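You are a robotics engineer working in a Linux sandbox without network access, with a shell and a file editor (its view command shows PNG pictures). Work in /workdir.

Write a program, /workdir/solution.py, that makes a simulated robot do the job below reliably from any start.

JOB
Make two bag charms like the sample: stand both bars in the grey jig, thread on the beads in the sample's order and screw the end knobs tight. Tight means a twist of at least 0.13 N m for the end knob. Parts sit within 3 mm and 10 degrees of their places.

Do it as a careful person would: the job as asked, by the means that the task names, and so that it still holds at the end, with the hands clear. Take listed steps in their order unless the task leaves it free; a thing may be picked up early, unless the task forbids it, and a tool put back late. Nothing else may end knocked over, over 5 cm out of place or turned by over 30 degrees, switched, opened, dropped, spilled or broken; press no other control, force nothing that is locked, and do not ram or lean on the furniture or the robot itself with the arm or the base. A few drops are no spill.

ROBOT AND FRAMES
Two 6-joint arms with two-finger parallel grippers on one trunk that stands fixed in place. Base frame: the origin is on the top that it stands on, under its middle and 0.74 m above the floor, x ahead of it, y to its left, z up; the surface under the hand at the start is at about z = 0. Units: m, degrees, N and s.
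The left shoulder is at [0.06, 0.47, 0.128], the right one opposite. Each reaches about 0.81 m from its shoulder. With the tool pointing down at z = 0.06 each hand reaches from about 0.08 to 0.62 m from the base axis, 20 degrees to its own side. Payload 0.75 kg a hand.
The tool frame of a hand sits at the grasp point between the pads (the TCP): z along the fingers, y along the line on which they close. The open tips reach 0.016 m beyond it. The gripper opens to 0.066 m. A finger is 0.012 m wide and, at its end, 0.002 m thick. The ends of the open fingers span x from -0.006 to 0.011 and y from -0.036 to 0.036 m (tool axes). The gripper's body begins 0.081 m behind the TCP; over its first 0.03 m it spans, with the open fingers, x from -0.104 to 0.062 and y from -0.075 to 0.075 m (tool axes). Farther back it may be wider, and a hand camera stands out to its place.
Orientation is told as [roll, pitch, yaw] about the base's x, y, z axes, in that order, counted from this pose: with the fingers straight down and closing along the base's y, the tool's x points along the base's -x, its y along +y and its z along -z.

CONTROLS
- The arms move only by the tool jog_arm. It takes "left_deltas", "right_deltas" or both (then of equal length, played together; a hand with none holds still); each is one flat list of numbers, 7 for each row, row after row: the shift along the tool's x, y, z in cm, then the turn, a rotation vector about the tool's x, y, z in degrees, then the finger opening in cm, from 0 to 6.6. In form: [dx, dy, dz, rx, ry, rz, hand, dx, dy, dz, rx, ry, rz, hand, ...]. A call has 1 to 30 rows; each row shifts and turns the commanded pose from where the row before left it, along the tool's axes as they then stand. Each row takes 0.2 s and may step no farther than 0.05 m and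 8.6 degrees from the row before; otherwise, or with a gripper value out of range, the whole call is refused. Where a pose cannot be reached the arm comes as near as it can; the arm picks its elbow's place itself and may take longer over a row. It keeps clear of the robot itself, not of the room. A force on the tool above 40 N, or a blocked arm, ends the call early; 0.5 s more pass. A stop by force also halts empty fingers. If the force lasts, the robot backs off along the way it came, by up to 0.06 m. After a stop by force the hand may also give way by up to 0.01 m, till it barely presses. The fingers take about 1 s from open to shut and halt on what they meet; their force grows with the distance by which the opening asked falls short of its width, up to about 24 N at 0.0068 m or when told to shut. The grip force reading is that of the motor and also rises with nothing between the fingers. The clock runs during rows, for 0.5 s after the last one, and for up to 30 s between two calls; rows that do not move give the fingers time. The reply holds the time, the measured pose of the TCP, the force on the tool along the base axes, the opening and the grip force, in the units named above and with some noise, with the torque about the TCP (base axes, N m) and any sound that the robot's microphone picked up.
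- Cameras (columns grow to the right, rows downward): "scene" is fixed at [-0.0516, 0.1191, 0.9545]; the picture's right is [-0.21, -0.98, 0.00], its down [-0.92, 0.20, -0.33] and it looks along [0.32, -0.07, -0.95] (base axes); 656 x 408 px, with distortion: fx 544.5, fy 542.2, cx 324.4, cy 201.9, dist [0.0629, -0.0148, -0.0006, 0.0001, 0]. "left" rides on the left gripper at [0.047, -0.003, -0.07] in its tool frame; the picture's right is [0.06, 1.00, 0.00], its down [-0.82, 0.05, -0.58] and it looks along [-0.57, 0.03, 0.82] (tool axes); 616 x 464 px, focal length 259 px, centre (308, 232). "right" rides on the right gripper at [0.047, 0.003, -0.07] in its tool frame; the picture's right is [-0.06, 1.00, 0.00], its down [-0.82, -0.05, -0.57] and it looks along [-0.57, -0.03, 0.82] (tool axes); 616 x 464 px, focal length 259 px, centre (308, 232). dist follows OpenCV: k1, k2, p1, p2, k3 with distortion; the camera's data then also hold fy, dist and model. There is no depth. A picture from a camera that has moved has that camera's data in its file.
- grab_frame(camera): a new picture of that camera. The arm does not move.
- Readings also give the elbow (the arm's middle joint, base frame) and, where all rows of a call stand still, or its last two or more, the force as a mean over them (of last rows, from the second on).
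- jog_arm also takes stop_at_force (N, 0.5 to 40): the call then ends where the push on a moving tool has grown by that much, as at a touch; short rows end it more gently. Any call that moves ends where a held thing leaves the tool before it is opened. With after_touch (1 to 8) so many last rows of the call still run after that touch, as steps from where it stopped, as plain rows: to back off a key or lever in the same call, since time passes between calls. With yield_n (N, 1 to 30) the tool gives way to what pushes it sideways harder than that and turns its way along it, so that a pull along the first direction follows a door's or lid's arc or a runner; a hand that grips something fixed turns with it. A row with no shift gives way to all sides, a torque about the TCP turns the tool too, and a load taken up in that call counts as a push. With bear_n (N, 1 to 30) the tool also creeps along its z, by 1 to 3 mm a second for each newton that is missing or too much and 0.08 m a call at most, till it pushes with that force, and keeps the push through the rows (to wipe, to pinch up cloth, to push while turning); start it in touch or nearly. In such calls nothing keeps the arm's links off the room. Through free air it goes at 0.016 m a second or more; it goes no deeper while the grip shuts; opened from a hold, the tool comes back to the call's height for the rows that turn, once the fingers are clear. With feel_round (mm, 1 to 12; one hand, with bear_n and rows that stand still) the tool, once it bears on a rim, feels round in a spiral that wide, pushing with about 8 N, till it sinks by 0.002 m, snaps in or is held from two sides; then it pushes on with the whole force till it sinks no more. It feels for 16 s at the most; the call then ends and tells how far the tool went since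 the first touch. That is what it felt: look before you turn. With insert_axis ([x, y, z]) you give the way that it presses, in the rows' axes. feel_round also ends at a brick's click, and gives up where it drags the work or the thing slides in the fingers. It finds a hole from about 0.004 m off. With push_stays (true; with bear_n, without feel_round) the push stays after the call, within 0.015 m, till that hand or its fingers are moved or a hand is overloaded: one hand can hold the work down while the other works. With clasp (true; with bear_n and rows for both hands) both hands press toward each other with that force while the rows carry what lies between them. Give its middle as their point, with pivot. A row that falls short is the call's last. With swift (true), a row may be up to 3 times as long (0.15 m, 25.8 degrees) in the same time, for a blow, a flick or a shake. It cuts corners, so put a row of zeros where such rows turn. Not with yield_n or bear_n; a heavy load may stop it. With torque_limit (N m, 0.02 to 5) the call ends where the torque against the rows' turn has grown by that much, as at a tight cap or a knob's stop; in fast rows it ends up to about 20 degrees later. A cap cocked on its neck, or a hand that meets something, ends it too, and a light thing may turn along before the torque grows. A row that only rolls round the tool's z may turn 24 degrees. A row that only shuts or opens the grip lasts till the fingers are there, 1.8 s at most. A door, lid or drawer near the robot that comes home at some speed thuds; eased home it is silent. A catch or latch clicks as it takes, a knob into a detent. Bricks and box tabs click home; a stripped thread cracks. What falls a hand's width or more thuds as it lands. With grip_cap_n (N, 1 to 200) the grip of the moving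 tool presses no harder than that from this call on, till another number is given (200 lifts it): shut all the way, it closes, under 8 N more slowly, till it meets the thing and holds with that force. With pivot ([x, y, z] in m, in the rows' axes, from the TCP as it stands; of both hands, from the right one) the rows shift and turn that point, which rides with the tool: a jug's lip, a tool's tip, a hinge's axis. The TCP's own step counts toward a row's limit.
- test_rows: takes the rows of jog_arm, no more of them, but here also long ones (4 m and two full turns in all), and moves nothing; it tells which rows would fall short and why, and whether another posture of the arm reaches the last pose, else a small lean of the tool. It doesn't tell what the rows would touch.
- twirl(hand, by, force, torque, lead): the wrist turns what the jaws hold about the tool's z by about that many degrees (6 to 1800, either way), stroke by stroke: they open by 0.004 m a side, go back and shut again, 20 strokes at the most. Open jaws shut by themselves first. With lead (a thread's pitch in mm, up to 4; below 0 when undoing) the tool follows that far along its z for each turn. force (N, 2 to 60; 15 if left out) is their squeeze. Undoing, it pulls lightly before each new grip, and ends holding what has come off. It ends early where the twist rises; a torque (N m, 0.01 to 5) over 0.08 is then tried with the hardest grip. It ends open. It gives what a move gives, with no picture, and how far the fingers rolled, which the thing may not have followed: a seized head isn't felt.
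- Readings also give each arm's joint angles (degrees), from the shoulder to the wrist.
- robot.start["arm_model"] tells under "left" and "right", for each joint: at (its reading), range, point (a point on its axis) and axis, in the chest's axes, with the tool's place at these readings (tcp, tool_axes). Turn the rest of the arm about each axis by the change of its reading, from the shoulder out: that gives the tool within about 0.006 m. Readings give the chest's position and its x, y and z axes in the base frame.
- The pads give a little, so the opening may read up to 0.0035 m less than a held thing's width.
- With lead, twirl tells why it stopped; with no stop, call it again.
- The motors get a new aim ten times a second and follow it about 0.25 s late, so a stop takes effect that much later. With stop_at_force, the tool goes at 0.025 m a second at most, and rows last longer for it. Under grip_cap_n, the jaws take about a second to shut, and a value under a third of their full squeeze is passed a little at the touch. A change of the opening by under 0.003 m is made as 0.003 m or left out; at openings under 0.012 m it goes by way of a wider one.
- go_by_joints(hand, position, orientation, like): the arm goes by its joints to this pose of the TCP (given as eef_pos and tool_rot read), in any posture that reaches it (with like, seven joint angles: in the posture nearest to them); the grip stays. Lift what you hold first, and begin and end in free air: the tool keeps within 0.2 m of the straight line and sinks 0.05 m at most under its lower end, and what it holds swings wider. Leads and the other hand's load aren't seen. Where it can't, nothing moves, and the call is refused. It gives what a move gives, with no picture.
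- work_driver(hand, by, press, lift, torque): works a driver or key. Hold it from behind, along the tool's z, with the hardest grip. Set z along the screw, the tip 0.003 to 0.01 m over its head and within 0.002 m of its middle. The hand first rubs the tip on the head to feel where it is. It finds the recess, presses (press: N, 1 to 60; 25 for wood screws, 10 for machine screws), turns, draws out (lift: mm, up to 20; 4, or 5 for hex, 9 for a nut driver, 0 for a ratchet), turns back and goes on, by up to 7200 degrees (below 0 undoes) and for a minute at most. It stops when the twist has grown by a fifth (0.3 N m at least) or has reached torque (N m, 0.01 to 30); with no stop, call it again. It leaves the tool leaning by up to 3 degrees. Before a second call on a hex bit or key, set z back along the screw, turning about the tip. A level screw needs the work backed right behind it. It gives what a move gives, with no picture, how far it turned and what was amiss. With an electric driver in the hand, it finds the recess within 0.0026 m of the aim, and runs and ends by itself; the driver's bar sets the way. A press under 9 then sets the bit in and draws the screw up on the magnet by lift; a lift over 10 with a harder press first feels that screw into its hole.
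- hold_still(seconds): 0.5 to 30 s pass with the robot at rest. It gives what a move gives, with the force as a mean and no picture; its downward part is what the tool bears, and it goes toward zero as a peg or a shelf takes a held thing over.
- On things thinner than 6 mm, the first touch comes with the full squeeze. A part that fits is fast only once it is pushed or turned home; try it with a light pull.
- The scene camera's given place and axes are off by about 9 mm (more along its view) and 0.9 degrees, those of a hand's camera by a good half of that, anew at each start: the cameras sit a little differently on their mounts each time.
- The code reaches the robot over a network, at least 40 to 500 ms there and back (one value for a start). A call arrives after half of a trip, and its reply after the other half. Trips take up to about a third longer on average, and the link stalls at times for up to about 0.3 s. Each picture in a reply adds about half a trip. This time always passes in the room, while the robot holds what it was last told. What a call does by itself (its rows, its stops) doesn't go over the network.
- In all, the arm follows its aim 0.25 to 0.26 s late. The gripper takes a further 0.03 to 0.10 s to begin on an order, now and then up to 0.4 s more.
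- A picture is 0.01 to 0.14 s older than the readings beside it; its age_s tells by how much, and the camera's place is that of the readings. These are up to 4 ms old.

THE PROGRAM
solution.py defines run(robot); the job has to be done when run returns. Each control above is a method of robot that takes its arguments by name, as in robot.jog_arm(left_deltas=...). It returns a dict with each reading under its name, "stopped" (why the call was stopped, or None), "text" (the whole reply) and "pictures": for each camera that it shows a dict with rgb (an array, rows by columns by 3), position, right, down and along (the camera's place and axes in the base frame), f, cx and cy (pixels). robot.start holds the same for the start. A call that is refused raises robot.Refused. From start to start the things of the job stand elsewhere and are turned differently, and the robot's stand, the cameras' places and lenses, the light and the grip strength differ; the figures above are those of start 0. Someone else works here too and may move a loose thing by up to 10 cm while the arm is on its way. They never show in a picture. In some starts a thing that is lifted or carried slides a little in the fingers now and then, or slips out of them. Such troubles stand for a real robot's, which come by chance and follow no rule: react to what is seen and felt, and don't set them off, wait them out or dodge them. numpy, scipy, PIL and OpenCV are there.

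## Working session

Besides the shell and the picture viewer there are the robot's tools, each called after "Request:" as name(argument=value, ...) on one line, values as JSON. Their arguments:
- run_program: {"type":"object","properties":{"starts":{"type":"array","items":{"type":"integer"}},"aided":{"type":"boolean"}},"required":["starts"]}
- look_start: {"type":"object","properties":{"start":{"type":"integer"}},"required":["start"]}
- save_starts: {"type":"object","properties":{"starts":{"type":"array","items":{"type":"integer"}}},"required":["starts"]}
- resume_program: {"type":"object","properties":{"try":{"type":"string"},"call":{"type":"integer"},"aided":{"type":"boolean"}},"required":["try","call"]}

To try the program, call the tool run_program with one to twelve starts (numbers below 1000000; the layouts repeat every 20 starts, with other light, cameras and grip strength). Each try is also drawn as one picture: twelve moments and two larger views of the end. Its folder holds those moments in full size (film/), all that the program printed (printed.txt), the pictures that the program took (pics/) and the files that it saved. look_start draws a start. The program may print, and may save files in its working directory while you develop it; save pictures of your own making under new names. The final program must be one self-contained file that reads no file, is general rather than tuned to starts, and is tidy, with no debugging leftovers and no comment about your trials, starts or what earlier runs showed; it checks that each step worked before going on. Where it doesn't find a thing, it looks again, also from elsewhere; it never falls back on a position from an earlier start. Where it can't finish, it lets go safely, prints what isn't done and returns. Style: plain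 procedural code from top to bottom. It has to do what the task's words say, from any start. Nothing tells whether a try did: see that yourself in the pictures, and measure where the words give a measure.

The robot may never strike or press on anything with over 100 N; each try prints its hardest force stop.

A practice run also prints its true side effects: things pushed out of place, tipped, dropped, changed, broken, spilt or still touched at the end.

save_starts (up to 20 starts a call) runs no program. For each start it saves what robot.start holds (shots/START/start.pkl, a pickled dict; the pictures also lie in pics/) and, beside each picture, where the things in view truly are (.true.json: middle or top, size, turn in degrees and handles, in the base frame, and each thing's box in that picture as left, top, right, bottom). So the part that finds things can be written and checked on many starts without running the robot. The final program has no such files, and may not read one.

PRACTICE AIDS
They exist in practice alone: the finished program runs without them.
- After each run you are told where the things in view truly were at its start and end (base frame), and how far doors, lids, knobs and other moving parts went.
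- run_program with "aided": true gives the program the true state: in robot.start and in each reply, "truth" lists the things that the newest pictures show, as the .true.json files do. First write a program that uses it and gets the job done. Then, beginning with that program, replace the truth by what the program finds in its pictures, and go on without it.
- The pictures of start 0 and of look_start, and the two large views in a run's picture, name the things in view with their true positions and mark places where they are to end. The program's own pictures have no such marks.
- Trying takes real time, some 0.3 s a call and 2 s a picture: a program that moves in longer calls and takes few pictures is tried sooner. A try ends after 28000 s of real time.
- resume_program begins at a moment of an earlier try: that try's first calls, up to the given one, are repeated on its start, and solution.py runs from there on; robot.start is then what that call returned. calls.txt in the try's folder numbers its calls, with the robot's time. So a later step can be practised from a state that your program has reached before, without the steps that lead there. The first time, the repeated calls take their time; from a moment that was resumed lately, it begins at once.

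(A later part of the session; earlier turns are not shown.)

Request:
run_program(starts=[28,29,30,31,32,33,34,25], aided=true)

```text
start 28: the program ran to its end; ended at 480 s after 381 calls; force stops 0; side effects: none; picture: runs/034_start28/film.png
truly, at the start (base frame, m): beading jig middle [0.177, -0.043, 0.012], turned -37.0 degrees; charm bar middle [0.204, -0.192, 0.055], turned -59.0 degrees; teal bead middle [0.382, 0.19, 0.011], turned 83.0 degrees; white bead middle [0.372, 0.104, 0.009], turned 83.0 degrees; pink bead middle [0.291, 0.201, 0.012], turned 83.0 degrees; yellow bead middle [0.281, 0.115, 0.009], turned 83.0 degrees; blue bead middle [0.286, 0.158, 0.011], turned 83.0 degrees; charm bar middle [0.23, -0.235, 0.055], turned -59.0 degrees; teal bead middle [0.342, 0.238, 0.011], turned 83.0 degrees; white bead middle [0.332, 0.152, 0.009], turned 83.0 degrees; pink bead middle [0.327, 0.11, 0.012], turned 83.0 degrees; yellow bead middle [0.296, 0.243, 0.009], turned 83.0 degrees; blue bead middle [0.377, 0.147, 0.011], turned 83.0 degrees; end knob middle [0.305, -0.096, 0.008], turned 77.0 degrees; end knob middle [0.404, -0.153, 0.008], turned 100.0 degrees; sample charm middle [0.38, -0.031, 0.075], turned -67.0 degrees
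truly, at the end (base frame, m): beading jig middle [0.177, -0.043, 0.012], turned -37.0 degrees; charm bar middle [0.149, -0.022, 0.057], turned -37.0 degrees; teal bead middle [0.206, -0.065, 0.04], turned 106.0 degrees; white bead middle [0.205, -0.064, 0.052], turned 99.0 degrees; pink bead middle [0.205, -0.064, 0.065], turned 78.0 degrees; yellow bead middle [0.205, -0.064, 0.078], turned 72.0 degrees; blue bead middle [0.286, 0.158, 0.011], turned 83.0 degrees; charm bar middle [0.205, -0.064, 0.057], turned -37.0 degrees; teal bead middle [0.148, -0.022, 0.04], turned 100.0 degrees; white bead middle [0.149, -0.022, 0.052], turned 61.0 degrees; pink bead middle [0.231, -0.136, 0.008], turned 138.0 degrees; yellow bead middle [0.296, 0.243, 0.009], turned 83.0 degrees; blue bead middle [0.205, -0.064, 0.089], turned 52.0 degrees; end knob middle [0.305, -0.096, 0.008], turned 77.0 degrees; end knob middle [0.404, -0.153, 0.008], turned 100.0 degrees; sample charm middle [0.38, -0.031, 0.075], turned -67.0 degrees
17 -1.15 -1.29] rot [ 0.1  0.1 -0.1] Fz -0.1 w 13.4
[311 402s v81]  on -1 miss out/side/up [ 0.47 -0.17  2.04] rot [-0.1 -0.  -0.1] Fz 3.2 w 13.4
[312 403s v81]  on 2 miss out/side/up [-0.62  0.09 -3.46] rot [-0.1 -0.  -0. ] Fz 2.8 w 13.4
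[313 404s v81]  on 5 miss out/side/up [0.45 0.25 2.74] rot [-0.1 -0.1  0.1] Fz -3.6 w 13.4
[314 405s v81]  on 8 miss out/side/up [ 0.46 -0.05  0.24] rot [ 0.  -0.1 -0.1] Fz 3.4 w 13.4
[315 406s v81]  on 13 miss out/side/up [-0.35  0.04 -0.57] rot [ 0.  -0.  -0.1] Fz 4.2 w 13.4
[316 407s v81]  on 20 miss out/side/up [0.17 0.12 1.54] rot [ 0.  -0.2 -0. ] Fz 4.4 w 13.4
[319 410s v82]   jig 0.90 n79 [ 0.23  0.01  0.22  0.    0.03 -0.04]
[319 410s v82] THREADED teal 0.87
[319 410s v82]   chose cost 0.33 room 11 {'yaw': -64, 'lean': 0}
[321 413s v83]    white fit 0.88 c1.00 s0.91 [ 0.03  0.08 -0.01] true [332, 152, 9] tilt 0
[323 414s v84]    white fit 0.98 c1.00 s0.89 [ 0.02  0.48 -0.01] true [332, 152, 9] tilt 0
[325 417s v84]  grasp miss out/side/up [-0.7   0.65 -0.53] rot [-0.2  0.4  0.2] Fz 3.0 w 26.4
[326 417s v85]    white fit 1.00 c1.00 s0.90 [-0.04 -0.25 -0.01] true [332, 152, 9] tilt 0
[329 420s v86]   held 0.86 c1.00 s0.74 w 15.1 [-0.02  0.   12.88] [ 0.11 -0.15  0.06] fit [ 0.64 -0.12 -0.85  0.4 ] true-tool [-14.   6. -13.] tilt 1
[333 425s v87]   jig 0.81 n68 [-0.23  0.12 -0.27 -0.    0.03  0.02]
[333 425s v87]   held 0.75 c1.00 s0.74 w 15.1 [-0.14 -0.15 12.82] [0.03 0.09 0.02] fit [ 1.12  0.14 -1.88  0.36] true-tool [-11.   3. -14.] tilt 0
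[333 425s v87]   tip 0.77 [-0.2  0.8  0. ]
[333 425s v87]   bar shows True
[333 425s v87]   AIM [0.00067, -0.00429, 0.03363] yaw -79
[336 428s v87]  over miss out/side/up [0.65 0.09 1.24] rot [ 0. -0. -0.] Fz 2.7 w 15.1
[337 429s v87]  on -1 miss out/side/up [0.45 0.14 1.04] rot [ 0.  -0.   0.1] Fz 2.2 w 15.1
[338 430s v87]  on 2 miss out/side/up [ 0.76 -0.34  2.35] rot [-0.1 -0.2  0.1] Fz 2.8 w 15.1
[339 431s v87]  on 5 miss out/side/up [-1.86 -0.98 -2.47] rot [ 0.   0.1 -0.3] Fz 2.8 w 15.1
[340 432s v87]  on 8 miss out/side/up [-0.09 -0.86  1.64] rot [ 0.  -0.1  0.1] Fz -1.6 w 15.1
[341 433s v87]  on 13 miss out/side/up [-0.27 -0.71  2.04] rot [ 0.  -0.2 -0. ] Fz 4.2 w 15.1
[342 434s v87]  on 20 miss out/side/up [ 1.56 -0.7   2.35] rot [ 0.  -0.2 -0. ] Fz 3.8 w 15.1
[345 437s v88]   jig 0.94 n83 [ 0.11 -0.18  0.03  0.    0.03 -0.02]
[345 437s v88] THREADED white 1.00
Not finished: a pink part cannot be picked up
[381 479s v106] end [(np.True_, 5, False), (np.True_, 2, False)]

start 29: the program ran to its end; ended at 746 s after 682 calls; force stops 0; side effects: none; picture: runs/034_start29/film.png
truly, at the start (base frame, m): beading jig middle [0.315, -0.049, 0.012], turned -152.0 degrees; charm bar middle [0.192, -0.084, 0.055], turned -95.0 degrees; teal bead middle [0.381, 0.187, 0.011], turned 99.0 degrees; white bead middle [0.395, 0.103, 0.009], turned 99.0 degrees; pink bead middle [0.29, 0.172, 0.012], turned 99.0 degrees; yellow bead middle [0.304, 0.087, 0.009], turned 99.0 degrees; blue bead middle [0.297, 0.13, 0.011], turned 99.0 degrees; charm bar middle [0.188, -0.134, 0.055], turned -95.0 degrees; teal bead middle [0.328, 0.222, 0.011], turned 99.0 degrees; white bead middle [0.343, 0.137, 0.009], turned 99.0 degrees; pink bead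 middle [0.35, 0.095, 0.012], turned 99.0 degrees; yellow bead middle [0.283, 0.215, 0.009], turned 99.0 degrees; blue bead middle [0.388, 0.145, 0.011], turned 99.0 degrees; end knob middle [0.253, -0.221, 0.008], turned 64.0 degrees; end knob middle [0.341, -0.147, 0.008], turned -3.0 degrees; purple bead middle [0.374, 0.23, 0.011], turned 99.0 degrees
truly, at the end (base frame, m): beading jig middle [0.315, -0.049, 0.012], turned -152.0 degrees; charm bar middle [0.346, -0.032, 0.057], turned -155.0 degrees; teal bead middle [0.284, -0.065, 0.04], turned 90.0 degrees; white bead middle [0.285, -0.065, 0.052], turned 122.0 degrees; pink bead middle [0.345, -0.033, 0.065], turned 65.0 degrees; yellow bead middle [0.285, -0.066, 0.078], turned 76.0 degrees; blue bead middle [0.346, -0.033, 0.089], turned 74.0 degrees; charm bar middle [0.284, -0.065, 0.057], turned -154.0 degrees; teal bead middle [0.346, -0.033, 0.04], turned 104.0 degrees; white bead middle [0.346, -0.033, 0.052], turned 108.0 degrees; pink bead middle [0.284, -0.066, 0.065], turned 62.0 degrees; yellow bead middle [0.345, -0.033, 0.078], turned 69.0 degrees; blue bead middle [0.284, -0.066, 0.089], turned 52.0 degrees; end knob middle [0.346, -0.032, 0.104], turned 30.0 degrees; end knob middle [0.284, -0.065, 0.104], turned 2.0 degrees; rack side middle [0.312, -0.455, 0.085], turned -90.0 degrees
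3  0.36 -0.62] rot [-0.  -0.   0.1] Fz 1.6 w 14.1
[551 580s v112]  on 8 miss out/side/up [0.13 0.36 2.28] rot [-0.1 -0.3  0.1] Fz 7.6 w 14.1
[559 588s v112]  regrip miss out/side/up [ 0.17 -1.25 -0.79] rot [-0.  -0.2  0.1] Fz -3.9 w 25.9
[563 594s v112]    stroke 220 of 220 Tz 0.05 w 14.1  z108 y-152 t1
[570 602s v112]  regrip miss out/side/up [-0.07 -1.69  2.23] rot [ 0.4  0.1 -0.1] Fz -3.1 w 25.9
[574 608s v112]    stroke 220 of 220 Tz 0.01 w 14.1  z107 y-13 t2
[580 616s v112]  regrip miss out/side/up [ 0.28 -0.21 -0.65] rot [-0.  -0.1  0.1] Fz 4.0 w 25.9
[584 621s v112]    stroke 220 of 220 Tz 0.07 w 14.1  z107 y127 t1
[591 629s v112]  regrip miss out/side/up [0.35 0.51 0.08] rot [-0.1  0.  -0.1] Fz 2.2 w 25.9
[595 635s v112]    stroke 219 of 220 Tz 0.02 w 14.1  z106 y-92 t1
[602 643s v112]  regrip miss out/side/up [-0.43 -0.85  0.61] rot [ 0.2  0.  -0. ] Fz 1.0 w 25.9
[606 650s v112]    stroke 219 of 220 Tz 0.04 w 14.1  z106 y50 t2
[613 658s v112]  regrip miss out/side/up [ 1.05  1.15 -0.57] rot [-0.5 -0.1 -0. ] Fz -3.2 w 25.9
[617 664s v112]    stroke 219 of 220 Tz 0.04 w 13.7  z106 y-168 t1
[621 670s v112]  regrip miss out/side/up [ 0.08 -0.25  1.25] rot [ 0.1  0.1 -0.3] Fz 3.3 w 25.5
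[625 676s v112]    stroke 219 of 220 Tz 0.03 w 13.7  z105 y-28 t1
[631 683s v112]  regrip miss out/side/up [-0.11 -0.29  0.28] rot [ 0.1  0.  -0.2] Fz 2.7 w 25.9
[635 689s v112]    stroke 220 of 220 Tz 0.07 w 13.7  z106 y113 t0
[640 696s v112]  regrip miss out/side/up [-0.35  0.48  0.41] rot [-0.3 -0.1 -0.1] Fz -2.5 w 25.5
[644 702s v112]    stroke 220 of 220 Tz 0.01 w 13.7  z104 y-107 t3
[651 710s v112]  regrip miss out/side/up [ 0.3   0.8  -2.37] rot [-0.3  0.   0.1] Fz 2.8 w 25.9
   [call 654 stopped: stopped in row 15 (right hand): the torque grew by the amount asked; the commanded pose is now the measured one]
[655 716s v112]    stroke 212 of 220 Tz 0.0 w 14.1 STOP z104 y42 t0
[660 721s v112]  regrip miss out/side/up [-0.09  0.23 -0.76] rot [-0.2  0.6 -0.3] Fz -3.2 w 25.9
[664 726s v112]    stroke 29 of 30 Tz 0.15 w 14.1  z104 y35 t1
[667 728s v112]  regrip miss out/side/up [ 0.5  -0.44 -0.26] rot [ 0. -0. -0.] Fz 1.2 w 25.9
[671 732s v112]    stroke 29 of 30 Tz 0.13 w 14.1  z104 y32 t0
[674 735s v112]  regrip miss out/side/up [ 0.64  0.22 -0.75] rot [-0.1 -0.1  0. ] Fz 0.2 w 25.9
[678 740s v112]    stroke 29 of 30 Tz 0.17 w 13.7  z104 y29 t0
[680 742s v112]    TIGHTENED? turned 2187 [0.15, 0.13, 0.17]
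[682 746s v112] end [(np.True_, 5, True), (np.True_, 5, True)]

start 30: the program ran to its end; ended at 946 s after 729 calls; force stops 0; side effects: none; picture: runs/034_start30/film.png
truly, at the start (base frame, m): beading jig middle [0.175, -0.042, 0.012], turned -76.0 degrees; charm bar middle [0.192, -0.162, 0.055], turned -79.0 degrees; teal bead middle [0.219, 0.236, 0.011], turned 95.0 degrees; white bead middle [0.226, 0.151, 0.009], turned 95.0 degrees; pink bead middle [0.127, 0.228, 0.012], turned 95.0 degrees; yellow bead middle [0.135, 0.143, 0.009], turned 95.0 degrees; blue bead middle [0.131, 0.186, 0.011], turned 95.0 degrees; charm bar middle [0.201, -0.211, 0.055], turned -79.0 degrees; teal bead middle [0.17, 0.275, 0.011], turned 95.0 degrees; white bead middle [0.177, 0.19, 0.009], turned 95.0 degrees; pink bead middle [0.181, 0.147, 0.012], turned 95.0 degrees; yellow bead middle [0.124, 0.271, 0.009], turned 95.0 degrees; blue bead middle [0.223, 0.193, 0.011], turned 95.0 degrees; end knob middle [0.278, -0.16, 0.008], turned 114.0 degrees; end knob middle [0.281, -0.218, 0.008], turned 6.0 degrees; rack side middle [0.262, -0.455, 0.085], turned -90.0 degrees
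truly, at the end (base frame, m): beading jig middle [0.175, -0.042, 0.012], turned -76.0 degrees; charm bar middle [0.166, -0.008, 0.057], turned -78.0 degrees; teal bead middle [0.183, -0.075, 0.04], turned 118.0 degrees; white bead middle [0.183, -0.075, 0.052], turned 94.0 degrees; pink bead middle [0.166, -0.008, 0.065], turned 87.0 degrees; yellow bead middle [0.184, -0.076, 0.078], turned 87.0 degrees; blue bead middle [0.167, -0.007, 0.089], turned 84.0 degrees; charm bar middle [0.183, -0.076, 0.057], turned -78.0 degrees; teal bead middle [0.166, -0.008, 0.04], turned 92.0 degrees; white bead middle [0.166, -0.007, 0.052], turned 83.0 degrees; pink bead middle [0.183, -0.075, 0.065], turned 99.0 degrees; yellow bead middle [0.166, -0.008, 0.078], turned 90.0 degrees; blue bead middle [0.183, -0.076, 0.089], turned 38.0 degrees; end knob middle [0.183, -0.076, 0.104], turned 174.0 degrees; end knob middle [0.166, -0.008, 0.104], turned 0.0 degrees; rack side middle [0.262, -0.455, 0.085], turned -90.0 degrees
0.89 -0.95] rot [-0.1  0.2 -0.4] Fz -0.8 w 13.9
[594 749s v121]  on 8 miss out/side/up [1.45 0.77 2.28] rot [-0.  -0.5  0.3] Fz 9.8 w 13.9
[602 758s v121]  regrip miss out/side/up [-0.05 -0.8  -0.01] rot [ 0.1  0.1 -0.1] Fz -0.9 w 26.1
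[606 764s v121]    stroke 219 of 220 Tz 0.09 w 13.9  z108 y175 t2
[611 772s v121]  regrip miss out/side/up [ 0.33 -0.25  0.02] rot [ 0.   0.1 -0.3] Fz -0.5 w 25.8
[615 778s v121]    stroke 220 of 220 Tz 0.05 w 13.9  z107 y-45 t1
[622 787s v121]  regrip miss out/side/up [-0.47 -0.19  0.59] rot [-0.1 -0.1  0. ] Fz -0.7 w 26.1
[626 794s v121]    stroke 220 of 220 Tz 0.06 w 13.9  z107 y94 t2
[633 804s v121]  regrip miss out/side/up [ 0.16 -0.01  0.45] rot [-0.1  0.   0.3] Fz -3.4 w 26.1
[637 810s v121]    stroke 220 of 220 Tz 0.08 w 13.9  z106 y-127 t1
[644 820s v121]  regrip miss out/side/up [-0.33 -0.87 -0.41] rot [ 0.2  0.1 -0.3] Fz -3.8 w 26.1
[648 828s v121]    stroke 220 of 220 Tz 0.07 w 14.2  z106 y14 t2
[655 837s v121]  regrip miss out/side/up [-0.11  0.2  -0.06] rot [-0.1  0.1  0. ] Fz -1.4 w 26.1
[659 843s v121]    stroke 220 of 220 Tz 0.02 w 14.2  z105 y155 t1
[666 853s v121]  regrip miss out/side/up [-0.84 -1.23 -0.73] rot [0.2 0.2 0.1] Fz 1.7 w 26.1
[670 861s v121]    stroke 219 of 220 Tz 0.08 w 13.9  z105 y-63 t2
[677 871s v121]  regrip miss out/side/up [0.07 0.07 1.  ] rot [-0.2  0.1  0.1] Fz -5.0 w 26.1
[681 878s v121]    stroke 219 of 220 Tz 0.05 w 13.9  z105 y77 t1
[685 884s v121]  regrip miss out/side/up [-0.38  0.26  0.38] rot [-0.1 -0.  -0.1] Fz 1.1 w 25.8
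[689 891s v121]    stroke 219 of 220 Tz 0.05 w 13.9  z104 y-142 t1
[696 900s v121]  regrip miss out/side/up [ 0.13  0.04 -1.07] rot [ 0.   0.1 -0.2] Fz -4.0 w 25.8
   [call 699 stopped: stopped in row 15 (right hand): the torque grew by the amount asked; the commanded pose is now the measured one]
[700 907s v121]    stroke 216 of 220 Tz -0.07 w 13.9 STOP z104 y8 t1
[706 914s v121]  regrip miss out/side/up [ 0.22  0.33 -1.24] rot [-0.1 -0.1  0.1] Fz -0.4 w 26.1
[710 920s v121]    stroke 29 of 30 Tz 0.15 w 13.9  z104 y4 t1
[714 924s v121]  regrip miss out/side/up [-0.49 -0.06 -0.71] rot [-0.   0.1 -0.1] Fz -2.6 w 25.8
[718 929s v121]    stroke 29 of 30 Tz 0.14 w 13.9  z104 y1 t0
[721 933s v121]  regrip miss out/side/up [ 0.1  -0.16 -0.92] rot [-0.  -0.1  0. ] Fz -1.5 w 25.8
[725 938s v121]    stroke 29 of 30 Tz 0.12 w 13.9  z104 y-1 t0
[727 940s v121]    TIGHTENED? turned 2192 [0.15, 0.14, 0.12]
[729 946s v121] end [(np.True_, 5, True), (np.True_, 5, True)]

start 31: the program ran to its end; ended at 778 s after 693 calls; force stops 0; side effects: none; picture: runs/034_start31/film.png
truly, at the start (base frame, m): beading jig middle [0.233, 0.047, 0.012], turned -34.0 degrees; charm bar middle [0.215, -0.09, 0.055], turned -74.0 degrees; teal bead middle [0.331, 0.303, 0.011], turned 80.0 degrees; white bead middle [0.316, 0.218, 0.009], turned 80.0 degrees; pink bead middle [0.241, 0.319, 0.012], turned 80.0 degrees; yellow bead middle [0.226, 0.235, 0.009], turned 80.0 degrees; blue bead middle [0.233, 0.277, 0.011], turned 80.0 degrees; charm bar middle [0.228, -0.138, 0.055], turned -74.0 degrees; teal bead middle [0.294, 0.354, 0.011], turned 80.0 degrees; white bead middle [0.279, 0.269, 0.009], turned 80.0 degrees; pink bead middle [0.271, 0.227, 0.012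], turned 80.0 degrees; yellow bead middle [0.248, 0.362, 0.009], turned 80.0 degrees; blue bead middle [0.324, 0.261, 0.011], turned 80.0 degrees; end knob middle [0.362, 0.05, 0.008], turned 63.0 degrees; end knob middle [0.299, -0.194, 0.008], turned 66.0 degrees; rack side middle [0.312, -0.425, 0.085], turned -90.0 degrees
truly, at the end (base frame, m): beading jig middle [0.233, 0.047, 0.012], turned -34.0 degrees; charm bar middle [0.262, 0.028, 0.057], turned -36.0 degrees; teal bead middle [0.262, 0.027, 0.04], turned 83.0 degrees; white bead middle [0.262, 0.027, 0.052], turned 37.0 degrees; pink bead middle [0.205, 0.066, 0.065], turned 49.0 degrees; yellow bead middle [0.262, 0.027, 0.078], turned 66.0 degrees; blue bead middle [0.204, 0.066, 0.089], turned -74.0 degrees; charm bar middle [0.204, 0.066, 0.057], turned 147.0 degrees; teal bead middle [0.205, 0.067, 0.04], turned 4.0 degrees; white bead middle [0.205, 0.067, 0.052], turned 3.0 degrees; pink bead middle [0.262, 0.027, 0.065], turned 69.0 degrees; yellow bead middle [0.205, 0.066, 0.078], turned -42.0 degrees; blue bead middle [0.262, 0.027, 0.089], turned 43.0 degrees; end knob middle [0.262, 0.028, 0.104], turned 8.0 degrees; end knob middle [0.204, 0.066, 0.104], turned -110.0 degrees; bar holder middle [0.222, -0.114, 0.011], turned -75.0 degrees
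on 8 miss out/side/up [ 1.12 -0.54  0.38] rot [ 0.1 -0.1  0.1] Fz 3.2 w 13.7
[562 614s v114]  regrip miss out/side/up [-0.17 -0.62 -0.05] rot [-0.2  0.1 -0. ] Fz 1.9 w 25.7
[566 620s v114]    stroke 220 of 220 Tz 0.01 w 13.9  z110 y68 t2
[572 627s v114]  regrip miss out/side/up [ 0.04  0.01 -1.42] rot [-0.2  0.1  0. ] Fz -4.7 w 25.7
[576 633s v114]    stroke 219 of 220 Tz -0.03 w 13.9  z111 y-151 t2
[583 642s v114]  regrip miss out/side/up [ 0.53 -0.84 -4.73] rot [ 0.1 -0.  -0. ] Fz 2.2 w 25.7
[587 647s v114]    stroke 219 of 220 Tz 0.01 w 13.3  z108 y-11 t2
[590 652s v114]  regrip miss out/side/up [ 0.4  -0.3  -1.15] rot [ 0.4 -0.1 -0. ] Fz 0.9 w 26.5
[594 658s v114]    stroke 219 of 220 Tz 0.05 w 13.7  z107 y131 t2
[601 666s v114]  regrip miss out/side/up [ 1.37 -0.79 -6.07] rot [-0.  -0.2  0. ] Fz 1.7 w 25.6
[605 671s v114]    stroke 219 of 220 Tz 0.02 w 13.7  z108 y-89 t2
[610 678s v114]  regrip miss out/side/up [ 0.27 -0.54 -0.78] rot [-0.  0. -0.] Fz 2.5 w 25.7
[614 684s v114]    stroke 220 of 220 Tz 0.03 w 13.9  z106 y49 t3
[621 692s v114]  regrip miss out/side/up [-1.24 -1.    2.89] rot [ 0.3  0.2 -0.1] Fz -4.7 w 25.7
[625 698s v114]    stroke 220 of 220 Tz 0.07 w 13.5  z105 y-166 t4
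[632 706s v114]  regrip miss out/side/up [ 2.28  1.26 -8.06] rot [-0.8 -0.6 -0.1] Fz 2.9 w 25.6
[636 714s v114]    stroke 220 of 220 Tz 0.01 w 13.9  z107 y-22 t1
[643 723s v114]  regrip miss out/side/up [-0.47 -0.62  3.36] rot [0.3 0.  0.2] Fz -0.3 w 25.7
[647 729s v114]    stroke 220 of 220 Tz 0.06 w 13.7  z106 y119 t4
[654 737s v114]  regrip miss out/side/up [-1.28 -1.4   3.55] rot [0.4 0.4 0.4] Fz -6.0 w 25.7
[658 743s v114]    stroke 219 of 220 Tz 0.11 w 13.7  z106 y-94 t3
[665 750s v114]  regrip miss out/side/up [-0.09 -0.14  2.03] rot [ 0.3 -0.2 -0.1] Fz 3.0 w 25.6
[669 754s v114]    stroke 29 of 30 Tz 0.15 w 13.9  z104 y-110 t1
[676 761s v114]  regrip miss out/side/up [ 1.74 -1.26  1.79] rot [ 0.3 -0.6  0.5] Fz -2.9 w 25.9
   [call 679 stopped: stopped in row 4 (right hand): the torque grew by the amount asked; the commanded pose is now the measured one]
[680 764s v114]    stroke 15 of 30 Tz -0.03 w 13.9 STOP z104 y-110 t1
[687 770s v114]  regrip miss out/side/up [ 0.23 -0.88  2.81] rot [ 0.3 -0.1  0. ] Fz -4.9 w 25.9
[691 776s v114]    stroke 29 of 30 Tz 0.16 w 13.9  z107 y-115 t1
[693 778s v114]    TIGHTENED? turned 2195 [0.15, 0.16, 0.16]
Not finished: the right hand cannot reach [0.21 0.07 0.16]
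[693 778s v114] end [(np.True_, 5, True), (np.True_, 5, True)]

start 32: the program ran to its end; ended at 966 s after 783 calls; force stops 0; side effects: none; picture: runs/034_start32/film.png
truly, at the start (base frame, m): beading jig middle [0.159, -0.142, 0.012], turned -95.0 degrees; charm bar middle [0.302, -0.057, 0.055], turned -73.0 degrees; teal bead middle [0.247, 0.191, 0.011], turned 72.0 degrees; white bead middle [0.221, 0.109, 0.009], turned 72.0 degrees; pink bead middle [0.159, 0.219, 0.012], turned 72.0 degrees; yellow bead middle [0.133, 0.137, 0.009], turned 72.0 degrees; blue bead middle [0.146, 0.178, 0.011], turned 72.0 degrees; charm bar middle [0.317, -0.105, 0.055], turned -73.0 degrees; teal bead middle [0.216, 0.246, 0.011], turned 72.0 degrees; white bead middle [0.19, 0.164, 0.009], turned 72.0 degrees; pink bead middle [0.177, 0.123, 0.012], turned 72.0 degrees; yellow bead middle [0.172, 0.26, 0.009], turned 72.0 degrees; blue bead middle [0.234, 0.15, 0.011], turned 72.0 degrees; end knob middle [0.247, -0.172, 0.008], turned 104.0 degrees; end knob middle [0.2, -0.29, 0.008], turned 171.0 degrees; sample charm middle [0.421, -0.007, 0.075], turned -69.0 degrees
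truly, at the end (base frame, m): beading jig middle [0.159, -0.142, 0.012], turned -95.0 degrees; charm bar middle [0.162, -0.107, 0.057], turned -97.0 degrees; teal bead middle [0.156, -0.176, 0.04], turned -20.0 degrees; white bead middle [0.226, 0.086, 0.009], turned 83.0 degrees; pink bead middle [0.16, 0.216, 0.012], turned 73.0 degrees; yellow bead middle [0.135, 0.134, 0.009], turned 73.0 degrees; blue bead middle [0.147, 0.175, 0.011], turned 73.0 degrees; charm bar middle [0.156, -0.177, 0.057], turned -97.0 degrees; teal bead middle [0.163, -0.107, 0.04], turned 61.0 degrees; white bead middle [0.162, -0.108, 0.052], turned 105.0 degrees; pink bead middle [0.163, -0.107, 0.065], turned 40.0 degrees; yellow bead middle [0.162, -0.108, 0.078], turned 43.0 degrees; blue bead middle [0.163, -0.107, 0.089], turned 47.0 degrees; end knob middle [0.162, -0.107, 0.104], turned 105.0 degrees; end knob middle [0.156, -0.177, 0.104], turned 69.0 degrees; rack side middle [0.312, -0.455, 0.085], turned -90.0 degrees
  1.03 -0.75] rot [-0.  -0.1 -0.4] Fz 8.7 w 13.9
[661 794s v156]  on 8 miss out/side/up [0.34 0.94 2.64] rot [-0.  -0.3 -0.1] Fz 12.1 w 13.9
[669 803s v156]  regrip miss out/side/up [ 1.06  0.49 -1.33] rot [-0.4 -0.4 -0.1] Fz 1.4 w 25.8
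[673 810s v156]    stroke 220 of 220 Tz 0.09 w 13.9  z108 y-85 t0
[680 819s v156]  regrip miss out/side/up [-0.31 -0.66  0.56] rot [ 0.3  0.1 -0. ] Fz 1.0 w 25.8
[684 826s v156]    stroke 220 of 220 Tz 0.05 w 13.9  z107 y54 t2
[688 832s v156]  regrip miss out/side/up [ 0.08  0.1  -0.01] rot [ 0.1 -0.1 -0.4] Fz -2.5 w 25.8
[692 838s v156]    stroke 220 of 220 Tz 0.02 w 13.9  z107 y-165 t1
[695 843s v156]  regrip miss out/side/up [ 0.4  -0.53 -0.08] rot [ 0.2 -0.  -0. ] Fz -0.7 w 25.8
[699 851s v156]    stroke 220 of 220 Tz -0.01 w 13.9  z106 y-24 t2
[702 856s v156]  regrip miss out/side/up [ 0.13 -0.18 -0.18] rot [0.2 0.2 0. ] Fz -1.0 w 25.8
[706 862s v156]    stroke 220 of 220 Tz -0.01 w 13.9  z106 y117 t1
[709 867s v156]  regrip miss out/side/up [-0.05  0.04 -0.16] rot [0.2 0.3 0. ] Fz -2.9 w 25.8
[713 873s v156]    stroke 220 of 220 Tz 0.0 w 13.7  z105 y-103 t2
[716 879s v156]  regrip miss out/side/up [-0.14 -0.53 -0.66] rot [0.3 0.5 0. ] Fz -2.5 w 25.6
[720 886s v156]    stroke 219 of 220 Tz 0.02 w 13.7  z105 y37 t2
[727 894s v156]  regrip miss out/side/up [ 0.07 -0.7  -0.38] rot [-0. -0. -0.] Fz 1.4 w 25.6
[731 901s v156]    stroke 220 of 220 Tz 0.07 w 13.9  z105 y178 t2
[735 906s v156]  regrip miss out/side/up [-0.06 -0.09  0.45] rot [ 0.1 -0.  -0.1] Fz -4.4 w 25.8
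[739 912s v156]    stroke 220 of 220 Tz -0.01 w 13.9  z104 y-44 t2
[742 917s v156]  regrip miss out/side/up [-0.28 -0.16  0.87] rot [0.4 0.1 0. ] Fz 0.7 w 25.8
   [call 745 stopped: stopped in row 14 (right hand): the torque grew by the amount asked; the commanded pose is now the measured one]
[746 925s v156]    stroke 194 of 220 Tz 0.03 w 13.9 STOP z104 y123 t1
[753 932s v156]  regrip miss out/side/up [-0.63 -0.52  1.56] rot [ 0.1  0.  -0.1] Fz -0.1 w 25.8
[757 937s v156]    stroke 29 of 30 Tz 0.16 w 13.7  z104 y109 t3
[764 944s v156]  regrip miss out/side/up [-0.8  -0.02  0.79] rot [-0.1  0.   0.1] Fz -3.8 w 25.6
[768 948s v156]    stroke 29 of 30 Tz 0.18 w 13.9  z104 y105 t2
[775 955s v156]  regrip miss out/side/up [-0.49  0.38 -0.5 ] rot [-0.2  0.3 -0. ] Fz -2.3 w 25.8
[779 959s v156]    stroke 29 of 30 Tz 0.14 w 13.9  z104 y103 t2
[781 961s v156]    TIGHTENED? turned 2171 [0.16, 0.18, 0.14]
[783 966s v156] end [(np.True_, 1, True), (np.True_, 5, True)]

start 33: the program ran to its end; ended at 231 s after 165 calls; force stops 0; side effects: none; picture: runs/034_start33/film.png
truly, at the start (base frame, m): beading jig middle [0.245, -0.017, 0.012], turned 177.0 degrees; charm bar middle [0.352, -0.183, 0.055], turned -66.0 degrees; teal bead middle [0.289, 0.223, 0.011], turned 127.0 degrees; white bead middle [0.34, 0.155, 0.009], turned 127.0 degrees; pink bead middle [0.215, 0.168, 0.012], turned 127.0 degrees; yellow bead middle [0.267, 0.099, 0.009], turned 127.0 degrees; blue bead middle [0.241, 0.134, 0.011], turned 127.0 degrees; charm bar middle [0.372, -0.228, 0.055], turned -66.0 degrees; teal bead middle [0.226, 0.23, 0.011], turned 127.0 degrees; white bead middle [0.278, 0.161, 0.009], turned 127.0 degrees; pink bead middle [0.304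, 0.127, 0.012], turned 127.0 degrees; yellow bead middle [0.189, 0.202, 0.009], turned 127.0 degrees; blue bead middle [0.315, 0.189, 0.011], turned 127.0 degrees; end knob middle [0.161, -0.094, 0.008], turned 157.0 degrees; end knob middle [0.261, -0.288, 0.008], turned 169.0 degrees; sample charm middle [0.395, -0.066, 0.075], turned -119.0 degrees
truly, at the end (base frame, m): beading jig middle [0.245, -0.017, 0.012], turned 177.0 degrees; charm bar middle [0.21, -0.015, 0.057], turned 176.0 degrees; teal bead middle [0.289, 0.223, 0.011], turned 127.0 degrees; white bead middle [0.34, 0.155, 0.009], turned 127.0 degrees; pink bead middle [0.215, 0.168, 0.012], turned 127.0 degrees; yellow bead middle [0.267, 0.099, 0.009], turned 127.0 degrees; blue bead middle [0.241, 0.134, 0.011], turned 127.0 degrees; charm bar middle [0.28, -0.019, 0.057], turned -4.0 degrees; teal bead middle [0.226, 0.23, 0.011], turned 127.0 degrees; white bead middle [0.278, 0.161, 0.009], turned 127.0 degrees; pink bead middle [0.304, 0.127, 0.012], turned 127.0 degrees; yellow bead middle [0.189, 0.202, 0.009], turned 127.0 degrees; blue bead middle [0.315, 0.189, 0.011], turned 127.0 degrees; end knob middle [0.161, -0.094, 0.008], turned 157.0 degrees; end knob middle [0.261, -0.288, 0.008], turned 169.0 degrees; purple bead middle [0.263, 0.258, 0.011], turned 127.0 degrees
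01  0.03  0.12]
[92 147s v36] STANDING True
[94 153s v37] holder 0.97 [-1.14 -1.13 -0.26  0.01  0.07  1.04] True
[96 155s v38] holder 0.99 [ 0.05 -0.48  0.08 -0.    0.08  0.08] True
[98 157s v38] bar grasp miss out/side/up [-0.35  0.03  0.08] rot [-0.2  0.1  0. ] Fz 3.9 w 24.3
[103 161s v39]   held bar 0.58 0.74 w 2.4 [ 2.63 -0.27  0.71 -0.13 -0.06  0.01] true-tool [ 11.  -8. -22.] tilt 1
[105 167s v40]   jig 0.99 n79 [ 0.1   0.    0.17 -0.01 -0.01 -0.2 ]
[108 169s v41]   held bar 0.56 0.79 w 2.4 [-1.26  0.01 -3.94  0.17 -0.06 -0.  ] true-tool [ 16.  -7. -21.] tilt 0
[108 169s v41]   jig 0.86 n62 [ 0.09  0.17 -0.01 -0.    0.02 -0.06]
[113 174s v41]  in miss out/side/up [-1.08 -0.68  0.6 ] rot [-0.2 -0.1  0.1] Fz -0.3 w 2.4
[115 176s v41] bar in miss out/side/up [-0.49 -0.28 -0.39] rot [ 0.5  0.1 -0.3] Fz 0.8 w 2.4
[119 179s v42]   jig 0.99 n77 [-0.22 -0.24 -0.04 -0.01 -0.03  0.18]
[119 179s v42] STANDING True
[122 187s v43] white(325,163,9) yellow(252,106,9) pink(288,135,12) blue(224,141,11) blue(298,197,11) white(261,169,9) teal(271,232,11) pink(198,175,12) red(235,203,12) teal(208,238,11) purple(245,266,11) yellow(172,209,9) knob(251,-279,8) knob(147,-87,8)
[122 187s v43]   chose cost 0.16 room 12 {'yaw': -48, 'lean': 0}
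[124 190s v44]    teal fit 0.55 c1.00 s0.73 [-0.48 -0.82 -0.  ] true [289, 223, 11] tilt 0
[126 191s v45]    teal fit 0.59 c1.00 s0.62 [ 0.38  0.68 -0.  ] true [289, 223, 11] tilt 0
[128 194s v45]  grasp miss out/side/up [-0.28 -0.6   0.16] rot [-0.1  0.1  0.1] Fz 3.9 w 27.0
[129 194s v46]    teal fit 0.46 c1.00 s0.63 [ 0.22 -0.38 -0.  ] true [289, 223, 11] tilt 0
[134 198s v48]   chose cost 0.15 room 12 {'yaw': -48, 'lean': 0}
[136 201s v49]    teal fit 0.46 c1.00 s0.73 [-0.52 -0.44 -0.  ] true [289, 223, 11] tilt 0
[141 206s v51]   chose cost 0.15 room 12 {'yaw': -49, 'lean': 0}
[143 208s v52]    teal fit 0.45 c1.00 s0.72 [ 0.08 -0.18 -0.  ] true [289, 223, 11] tilt 0
[148 213s v54]   chose cost 0.17 room 12 {'yaw': -48, 'lean': 0}
[150 215s v55]    teal fit 0.46 c1.00 s0.73 [-0.52 -0.17 -0.  ] true [289, 223, 11] tilt 0
[155 220s v57]   chose cost 0.18 room 11 {'yaw': -48, 'lean': 0}
[157 222s v58]    teal fit 0.48 c1.00 s0.73 [ 0.04 -0.64 -0.  ] true [289, 223, 11] tilt 0
[162 227s v60]   chose cost 0.17 room 12 {'yaw': -48, 'lean': 0}
[164 229s v61]    teal fit 0.43 c1.00 s0.74 [-0.37  0.05 -0.  ] true [289, 223, 11] tilt 0
Not finished: a teal part cannot be picked up
[165 231s v61] end [(np.True_, 0, False), (np.True_, 0, False)]

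start 34: the program ran to its end; ended at 257 s after 198 calls; force stops 0; side effects: none; picture: runs/034_start34/film.png
truly, at the start (base frame, m): beading jig middle [0.168, -0.04, 0.012], turned -30.0 degrees; charm bar middle [0.224, -0.158, 0.055], turned -57.0 degrees; teal bead middle [0.46, 0.189, 0.011], turned 85.0 degrees; white bead middle [0.452, 0.104, 0.009], turned 85.0 degrees; pink bead middle [0.368, 0.198, 0.012], turned 85.0 degrees; yellow bead middle [0.36, 0.112, 0.009], turned 85.0 degrees; blue bead middle [0.364, 0.155, 0.011], turned 85.0 degrees; charm bar middle [0.251, -0.2, 0.055], turned -57.0 degrees; teal bead middle [0.418, 0.236, 0.011], turned 85.0 degrees; white bead middle [0.41, 0.151, 0.009], turned 85.0 degrees; pink bead middle [0.406, 0.108, 0.012], turned 85.0 degrees; yellow bead middle [0.372, 0.24, 0.009], turned 85.0 degrees; blue bead middle [0.456, 0.146, 0.011], turned 85.0 degrees; end knob middle [0.383, -0.103, 0.008], turned 164.0 degrees; end knob middle [0.306, -0.315, 0.008], turned 171.0 degrees; red bead middle [0.414, 0.193, 0.012], turned 85.0 degrees
truly, at the end (base frame, m): beading jig middle [0.168, -0.04, 0.012], turned -30.0 degrees; white bead middle [0.446, 0.102, 0.009], turned 85.0 degrees; pink bead middle [0.363, 0.196, 0.012], turned 85.0 degrees; yellow bead middle [0.355, 0.11, 0.009], turned 85.0 degrees; blue bead middle [0.359, 0.153, 0.011], turned 85.0 degrees; teal bead middle [0.412, 0.234, 0.011], turned 85.0 degrees; white bead middle [0.404, 0.149, 0.009], turned 85.0 degrees; pink bead middle [0.4, 0.106, 0.012], turned 85.0 degrees; yellow bead middle [0.366, 0.239, 0.009], turned 85.0 degrees; blue bead middle [0.45, 0.144, 0.011], turned 85.0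 degrees; end knob middle [0.383, -0.103, 0.008], turned 164.0 degrees; end knob middle [0.306, -0.315, 0.008], turned 171.0 degrees; bead tray middle [0.406, 0.17, 0.006], turned -95.0 degrees; red bead middle [0.408, 0.191, 0.012], turned 85.0 degrees; purple bead middle [0.458, 0.23, 0.011], turned 85.0 degrees; sample charm middle [0.469, -0.054, 0.075], turned -124.0 degrees
2s v45]  on -1 miss out/side/up [-0.45  0.04 -3.11] rot [ 0.1  0.4 -0. ] Fz 2.9 w 13.4
[147 203s v45]  on 2 miss out/side/up [-0.41  0.04 -1.97] rot [ 0.1 -0.1 -0.1] Fz 2.3 w 13.4
[148 204s v45]  on 5 miss out/side/up [0.66 0.57 3.06] rot [-0.  -0.3  0.2] Fz -4.1 w 13.4
[149 204s v45]  on 8 miss out/side/up [-0.03  0.55  0.07] rot [-0.1 -0.1 -0.2] Fz 4.4 w 13.4
[150 205s v45]  on 13 miss out/side/up [0.36 0.02 0.63] rot [-0.   0.1  0. ] Fz 4.3 w 13.4
[151 206s v45]  on 20 miss out/side/up [-0.33 -1.15  0.19] rot [0.2 0.1 0. ] Fz 1.5 w 13.4
[154 208s v46]   jig 0.84 n76 [ 0.16 -0.06  0.32 -0.01  0.04 -0.07]
[154 208s v46] THREADED teal 0.33
[154 208s v46]   chose cost 0.13 room 13 {'yaw': -58, 'lean': 0}
[156 212s v47]    white fit 0.55 c1.00 s0.92 [-6.66 -3.15  0.  ] true [446, 101, 9] tilt 0
[158 213s v48]    white fit 0.45 c1.00 s0.88 [0.58 0.36 0.  ] true [446, 101, 9] tilt 0
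[161 216s v49]   chose cost 0.81 room 9 {'yaw': 2, 'lean': 0}
[163 220s v50]    white fit 0.46 c1.00 s0.92 [2.55 0.49 0.  ] true [405, 148, 9] tilt 0
[166 225s v51]   chose cost 0.14 room 13 {'yaw': -59, 'lean': 0}
[168 227s v52]    white fit 0.54 c1.00 s0.92 [-0.07  0.32  0.  ] true [446, 101, 9] tilt 0
[170 228s v53]    white fit 0.54 c1.00 s0.87 [0.32 0.37 0.  ] true [446, 101, 9] tilt 0
[172 230s v53]  grasp miss out/side/up [0.5  0.11 0.02] rot [-0.2 -0.1  0. ] Fz 11.8 w 27.8
[173 230s v54]    white fit 0.29 c1.00 s0.83 [ 0.61 -0.51  0.  ] true [447, 101, 9] tilt 0
[176 234s v55]   chose cost 0.42 room 11 {'yaw': -58, 'lean': 0}
[178 237s v56]    white fit 0.54 c1.00 s0.92 [ 2.26 -1.14  0.  ] true [404, 148, 9] tilt 0
[180 238s v57]    white fit 0.45 c1.00 s0.86 [-0.05  0.4   0.  ] true [404, 148, 9] tilt 0
[183 242s v58]   chose cost 0.15 room 12 {'yaw': -59, 'lean': 0}
[185 244s v59]    white fit 0.54 c1.00 s0.92 [0.21 0.63 0.  ] true [446, 101, 9] tilt 0
[187 245s v60]    white fit 0.50 c1.00 s0.87 [0.1  0.37 0.  ] true [446, 101, 9] tilt 0
[189 247s v60]  grasp miss out/side/up [ 0.34 -0.28 -0.02] rot [-0.   0.2  0. ] Fz 5.8 w 27.8
[190 247s v61]    white fit 0.29 c1.00 s0.83 [ 0.28 -0.47  0.  ] true [446, 101, 9] tilt 0
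[193 251s v62]   chose cost 0.41 room 12 {'yaw': -88, 'lean': 0}
[195 254s v63]    white fit 0.55 c1.00 s0.91 [ 1.1  -0.91  0.  ] true [404, 149, 9] tilt 0
[197 256s v64]    white fit 0.30 c1.00 s0.87 [ 0.33 -0.29  0.  ] true [404, 149, 9] tilt 0
Not finished: a white part cannot be picked up
[198 257s v64] end [(np.True_, 1, False), (np.True_, 0, False)]

start 25: the program ran to its end; ended at 883 s after 710 calls; force stops 0; side effects: none; picture: runs/034_start25/film.png
truly, at the start (base frame, m): beading jig middle [0.159, -0.07, 0.012], turned -74.0 degrees; charm bar middle [0.27, -0.13, 0.055], turned -108.0 degrees; teal bead middle [0.307, 0.182, 0.011], turned 105.0 degrees; white bead middle [0.33, 0.099, 0.009], turned 105.0 degrees; pink bead middle [0.219, 0.158, 0.012], turned 105.0 degrees; yellow bead middle [0.241, 0.075, 0.009], turned 105.0 degrees; blue bead middle [0.23, 0.117, 0.011], turned 105.0 degrees; charm bar middle [0.255, -0.178, 0.055], turned -108.0 degrees; teal bead middle [0.252, 0.212, 0.011], turned 105.0 degrees; white bead middle [0.274, 0.129, 0.009], turned 105.0 degrees; pink bead middle [0.286, 0.087, 0.012], turned 105.0 degrees; yellow bead middle [0.207, 0.2, 0.009], turned 105.0 degrees; blue bead middle [0.319, 0.141, 0.011], turned 105.0 degrees; end knob middle [0.456, -0.053, 0.008], turned 30.0 degrees; end knob middle [0.391, -0.187, 0.008], turned -110.0 degrees; sample charm middle [0.385, -0.046, 0.075], turned -81.0 degrees
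truly, at the end (base frame, m): beading jig middle [0.159, -0.07, 0.012], turned -74.0 degrees; charm bar middle [0.149, -0.036, 0.057], turned -76.0 degrees; teal bead middle [0.169, -0.103, 0.04], turned 80.0 degrees; white bead middle [0.169, -0.104, 0.052], turned 86.0 degrees; pink bead middle [0.149, -0.036, 0.065], turned 98.0 degrees; yellow bead middle [0.169, -0.104, 0.078], turned 79.0 degrees; blue bead middle [0.169, -0.104, 0.089], turned 80.0 degrees; charm bar middle [0.169, -0.103, 0.057], turned -76.0 degrees; teal bead middle [0.149, -0.037, 0.04], turned 83.0 degrees; white bead middle [0.149, -0.037, 0.052], turned 82.0 degrees; pink bead middle [0.169, -0.103, 0.065], turned 92.0 degrees; yellow bead middle [0.149, -0.037, 0.078], turned 85.0 degrees; blue bead middle [0.149, -0.037, 0.089], turned 68.0 degrees; end knob middle [0.169, -0.103, 0.104], turned 83.0 degrees; end knob middle [0.149, -0.036, 0.104], turned -102.0 degrees; rack side middle [0.312, -0.455, 0.085], turned -90.0 degrees
.2  1.56] rot [-0.   0.1 -0.3] Fz 4.1 w 14.1
[591 706s v123]  on 8 miss out/side/up [1.08 0.64 1.61] rot [-0.1 -0.3 -0.1] Fz 10.5 w 14.1
[599 715s v123]  regrip miss out/side/up [0.11 2.22 0.09] rot [-0.5 -0.1  0.3] Fz -3.1 w 26.0
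[603 723s v123]    stroke 220 of 220 Tz 0.01 w 13.7  z108 y83 t0
[610 732s v123]  regrip miss out/side/up [-0.   -0.78 -0.41] rot [0.2 0.  0. ] Fz 1.2 w 25.6
[614 738s v123]    stroke 220 of 220 Tz 0.07 w 13.9  z107 y-138 t1
[618 745s v123]  regrip miss out/side/up [-0.14  0.74  0.49] rot [-0.1  0.  -0.3] Fz -1.9 w 25.8
[622 750s v123]    stroke 220 of 220 Tz 0.05 w 13.9  z107 y2 t0
[626 757s v123]  regrip miss out/side/up [-0.07  0.55 -0.59] rot [-0.1 -0.1 -0.2] Fz -2.1 w 25.8
[630 764s v123]    stroke 220 of 220 Tz -0.03 w 13.9  z106 y142 t1
[634 770s v123]  regrip miss out/side/up [-0.17  0.34  0.77] rot [-0.   0.1 -0.1] Fz -2.5 w 25.8
[638 777s v123]    stroke 219 of 220 Tz 0.0 w 14.1  z106 y-77 t1
[645 786s v123]  regrip miss out/side/up [-1.84  0.13  0.3 ] rot [ 0.   0.1 -0.2] Fz 0.7 w 26.0
[649 794s v123]    stroke 220 of 220 Tz 0.07 w 13.9  z105 y65 t2
[654 801s v123]  regrip miss out/side/up [ 0.21 -0.67 -0.48] rot [ 0.2 -0.1 -0.2] Fz -0.9 w 25.8
[658 807s v123]    stroke 220 of 220 Tz 0.06 w 13.9  z105 y-155 t1
[661 813s v123]  regrip miss out/side/up [-0.65  0.03  0.07] rot [ 0.3 -0.1 -0. ] Fz -0.7 w 25.8
[665 819s v123]    stroke 219 of 220 Tz 0.03 w 13.7  z105 y-14 t1
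[668 824s v123]  regrip miss out/side/up [-0.54  0.22  0.09] rot [ 0.3 -0.2 -0. ] Fz 1.0 w 25.6
[672 833s v123]    stroke 220 of 220 Tz 0.05 w 13.7  z104 y127 t1
[675 838s v123]  regrip miss out/side/up [-0.59 -0.37 -0.25] rot [ 0.5 -0.1 -0. ] Fz 0.3 w 25.6
   [call 678 stopped: stopped in row 15 (right hand): the torque grew by the amount asked; the commanded pose is now the measured one]
[679 845s v123]    stroke 213 of 220 Tz -0.07 w 13.9 STOP z104 y-85 t1
[686 853s v123]  regrip miss out/side/up [-0.85  1.29 -1.25] rot [-0.2  0.2 -0.1] Fz -2.5 w 25.8
[690 857s v123]    stroke 29 of 30 Tz 0.15 w 13.7  z104 y-98 t1
[695 862s v123]  regrip miss out/side/up [ 0.04 -0.52  0.29] rot [ 0.2  0.1 -0.2] Fz 2.1 w 25.6
[699 867s v123]    stroke 29 of 30 Tz 0.14 w 13.9  z104 y-100 t0
[702 870s v123]  regrip miss out/side/up [ 0.17  0.4  -0.  ] rot [0.3 0.1 0. ] Fz -3.0 w 25.6
[706 875s v123]    stroke 29 of 30 Tz 0.14 w 13.9  z104 y-103 t1
[708 877s v123]    TIGHTENED? turned 2190 [0.15, 0.14, 0.14]
[710 883s v123] end [(np.True_, 5, True), (np.True_, 5, True)]
```

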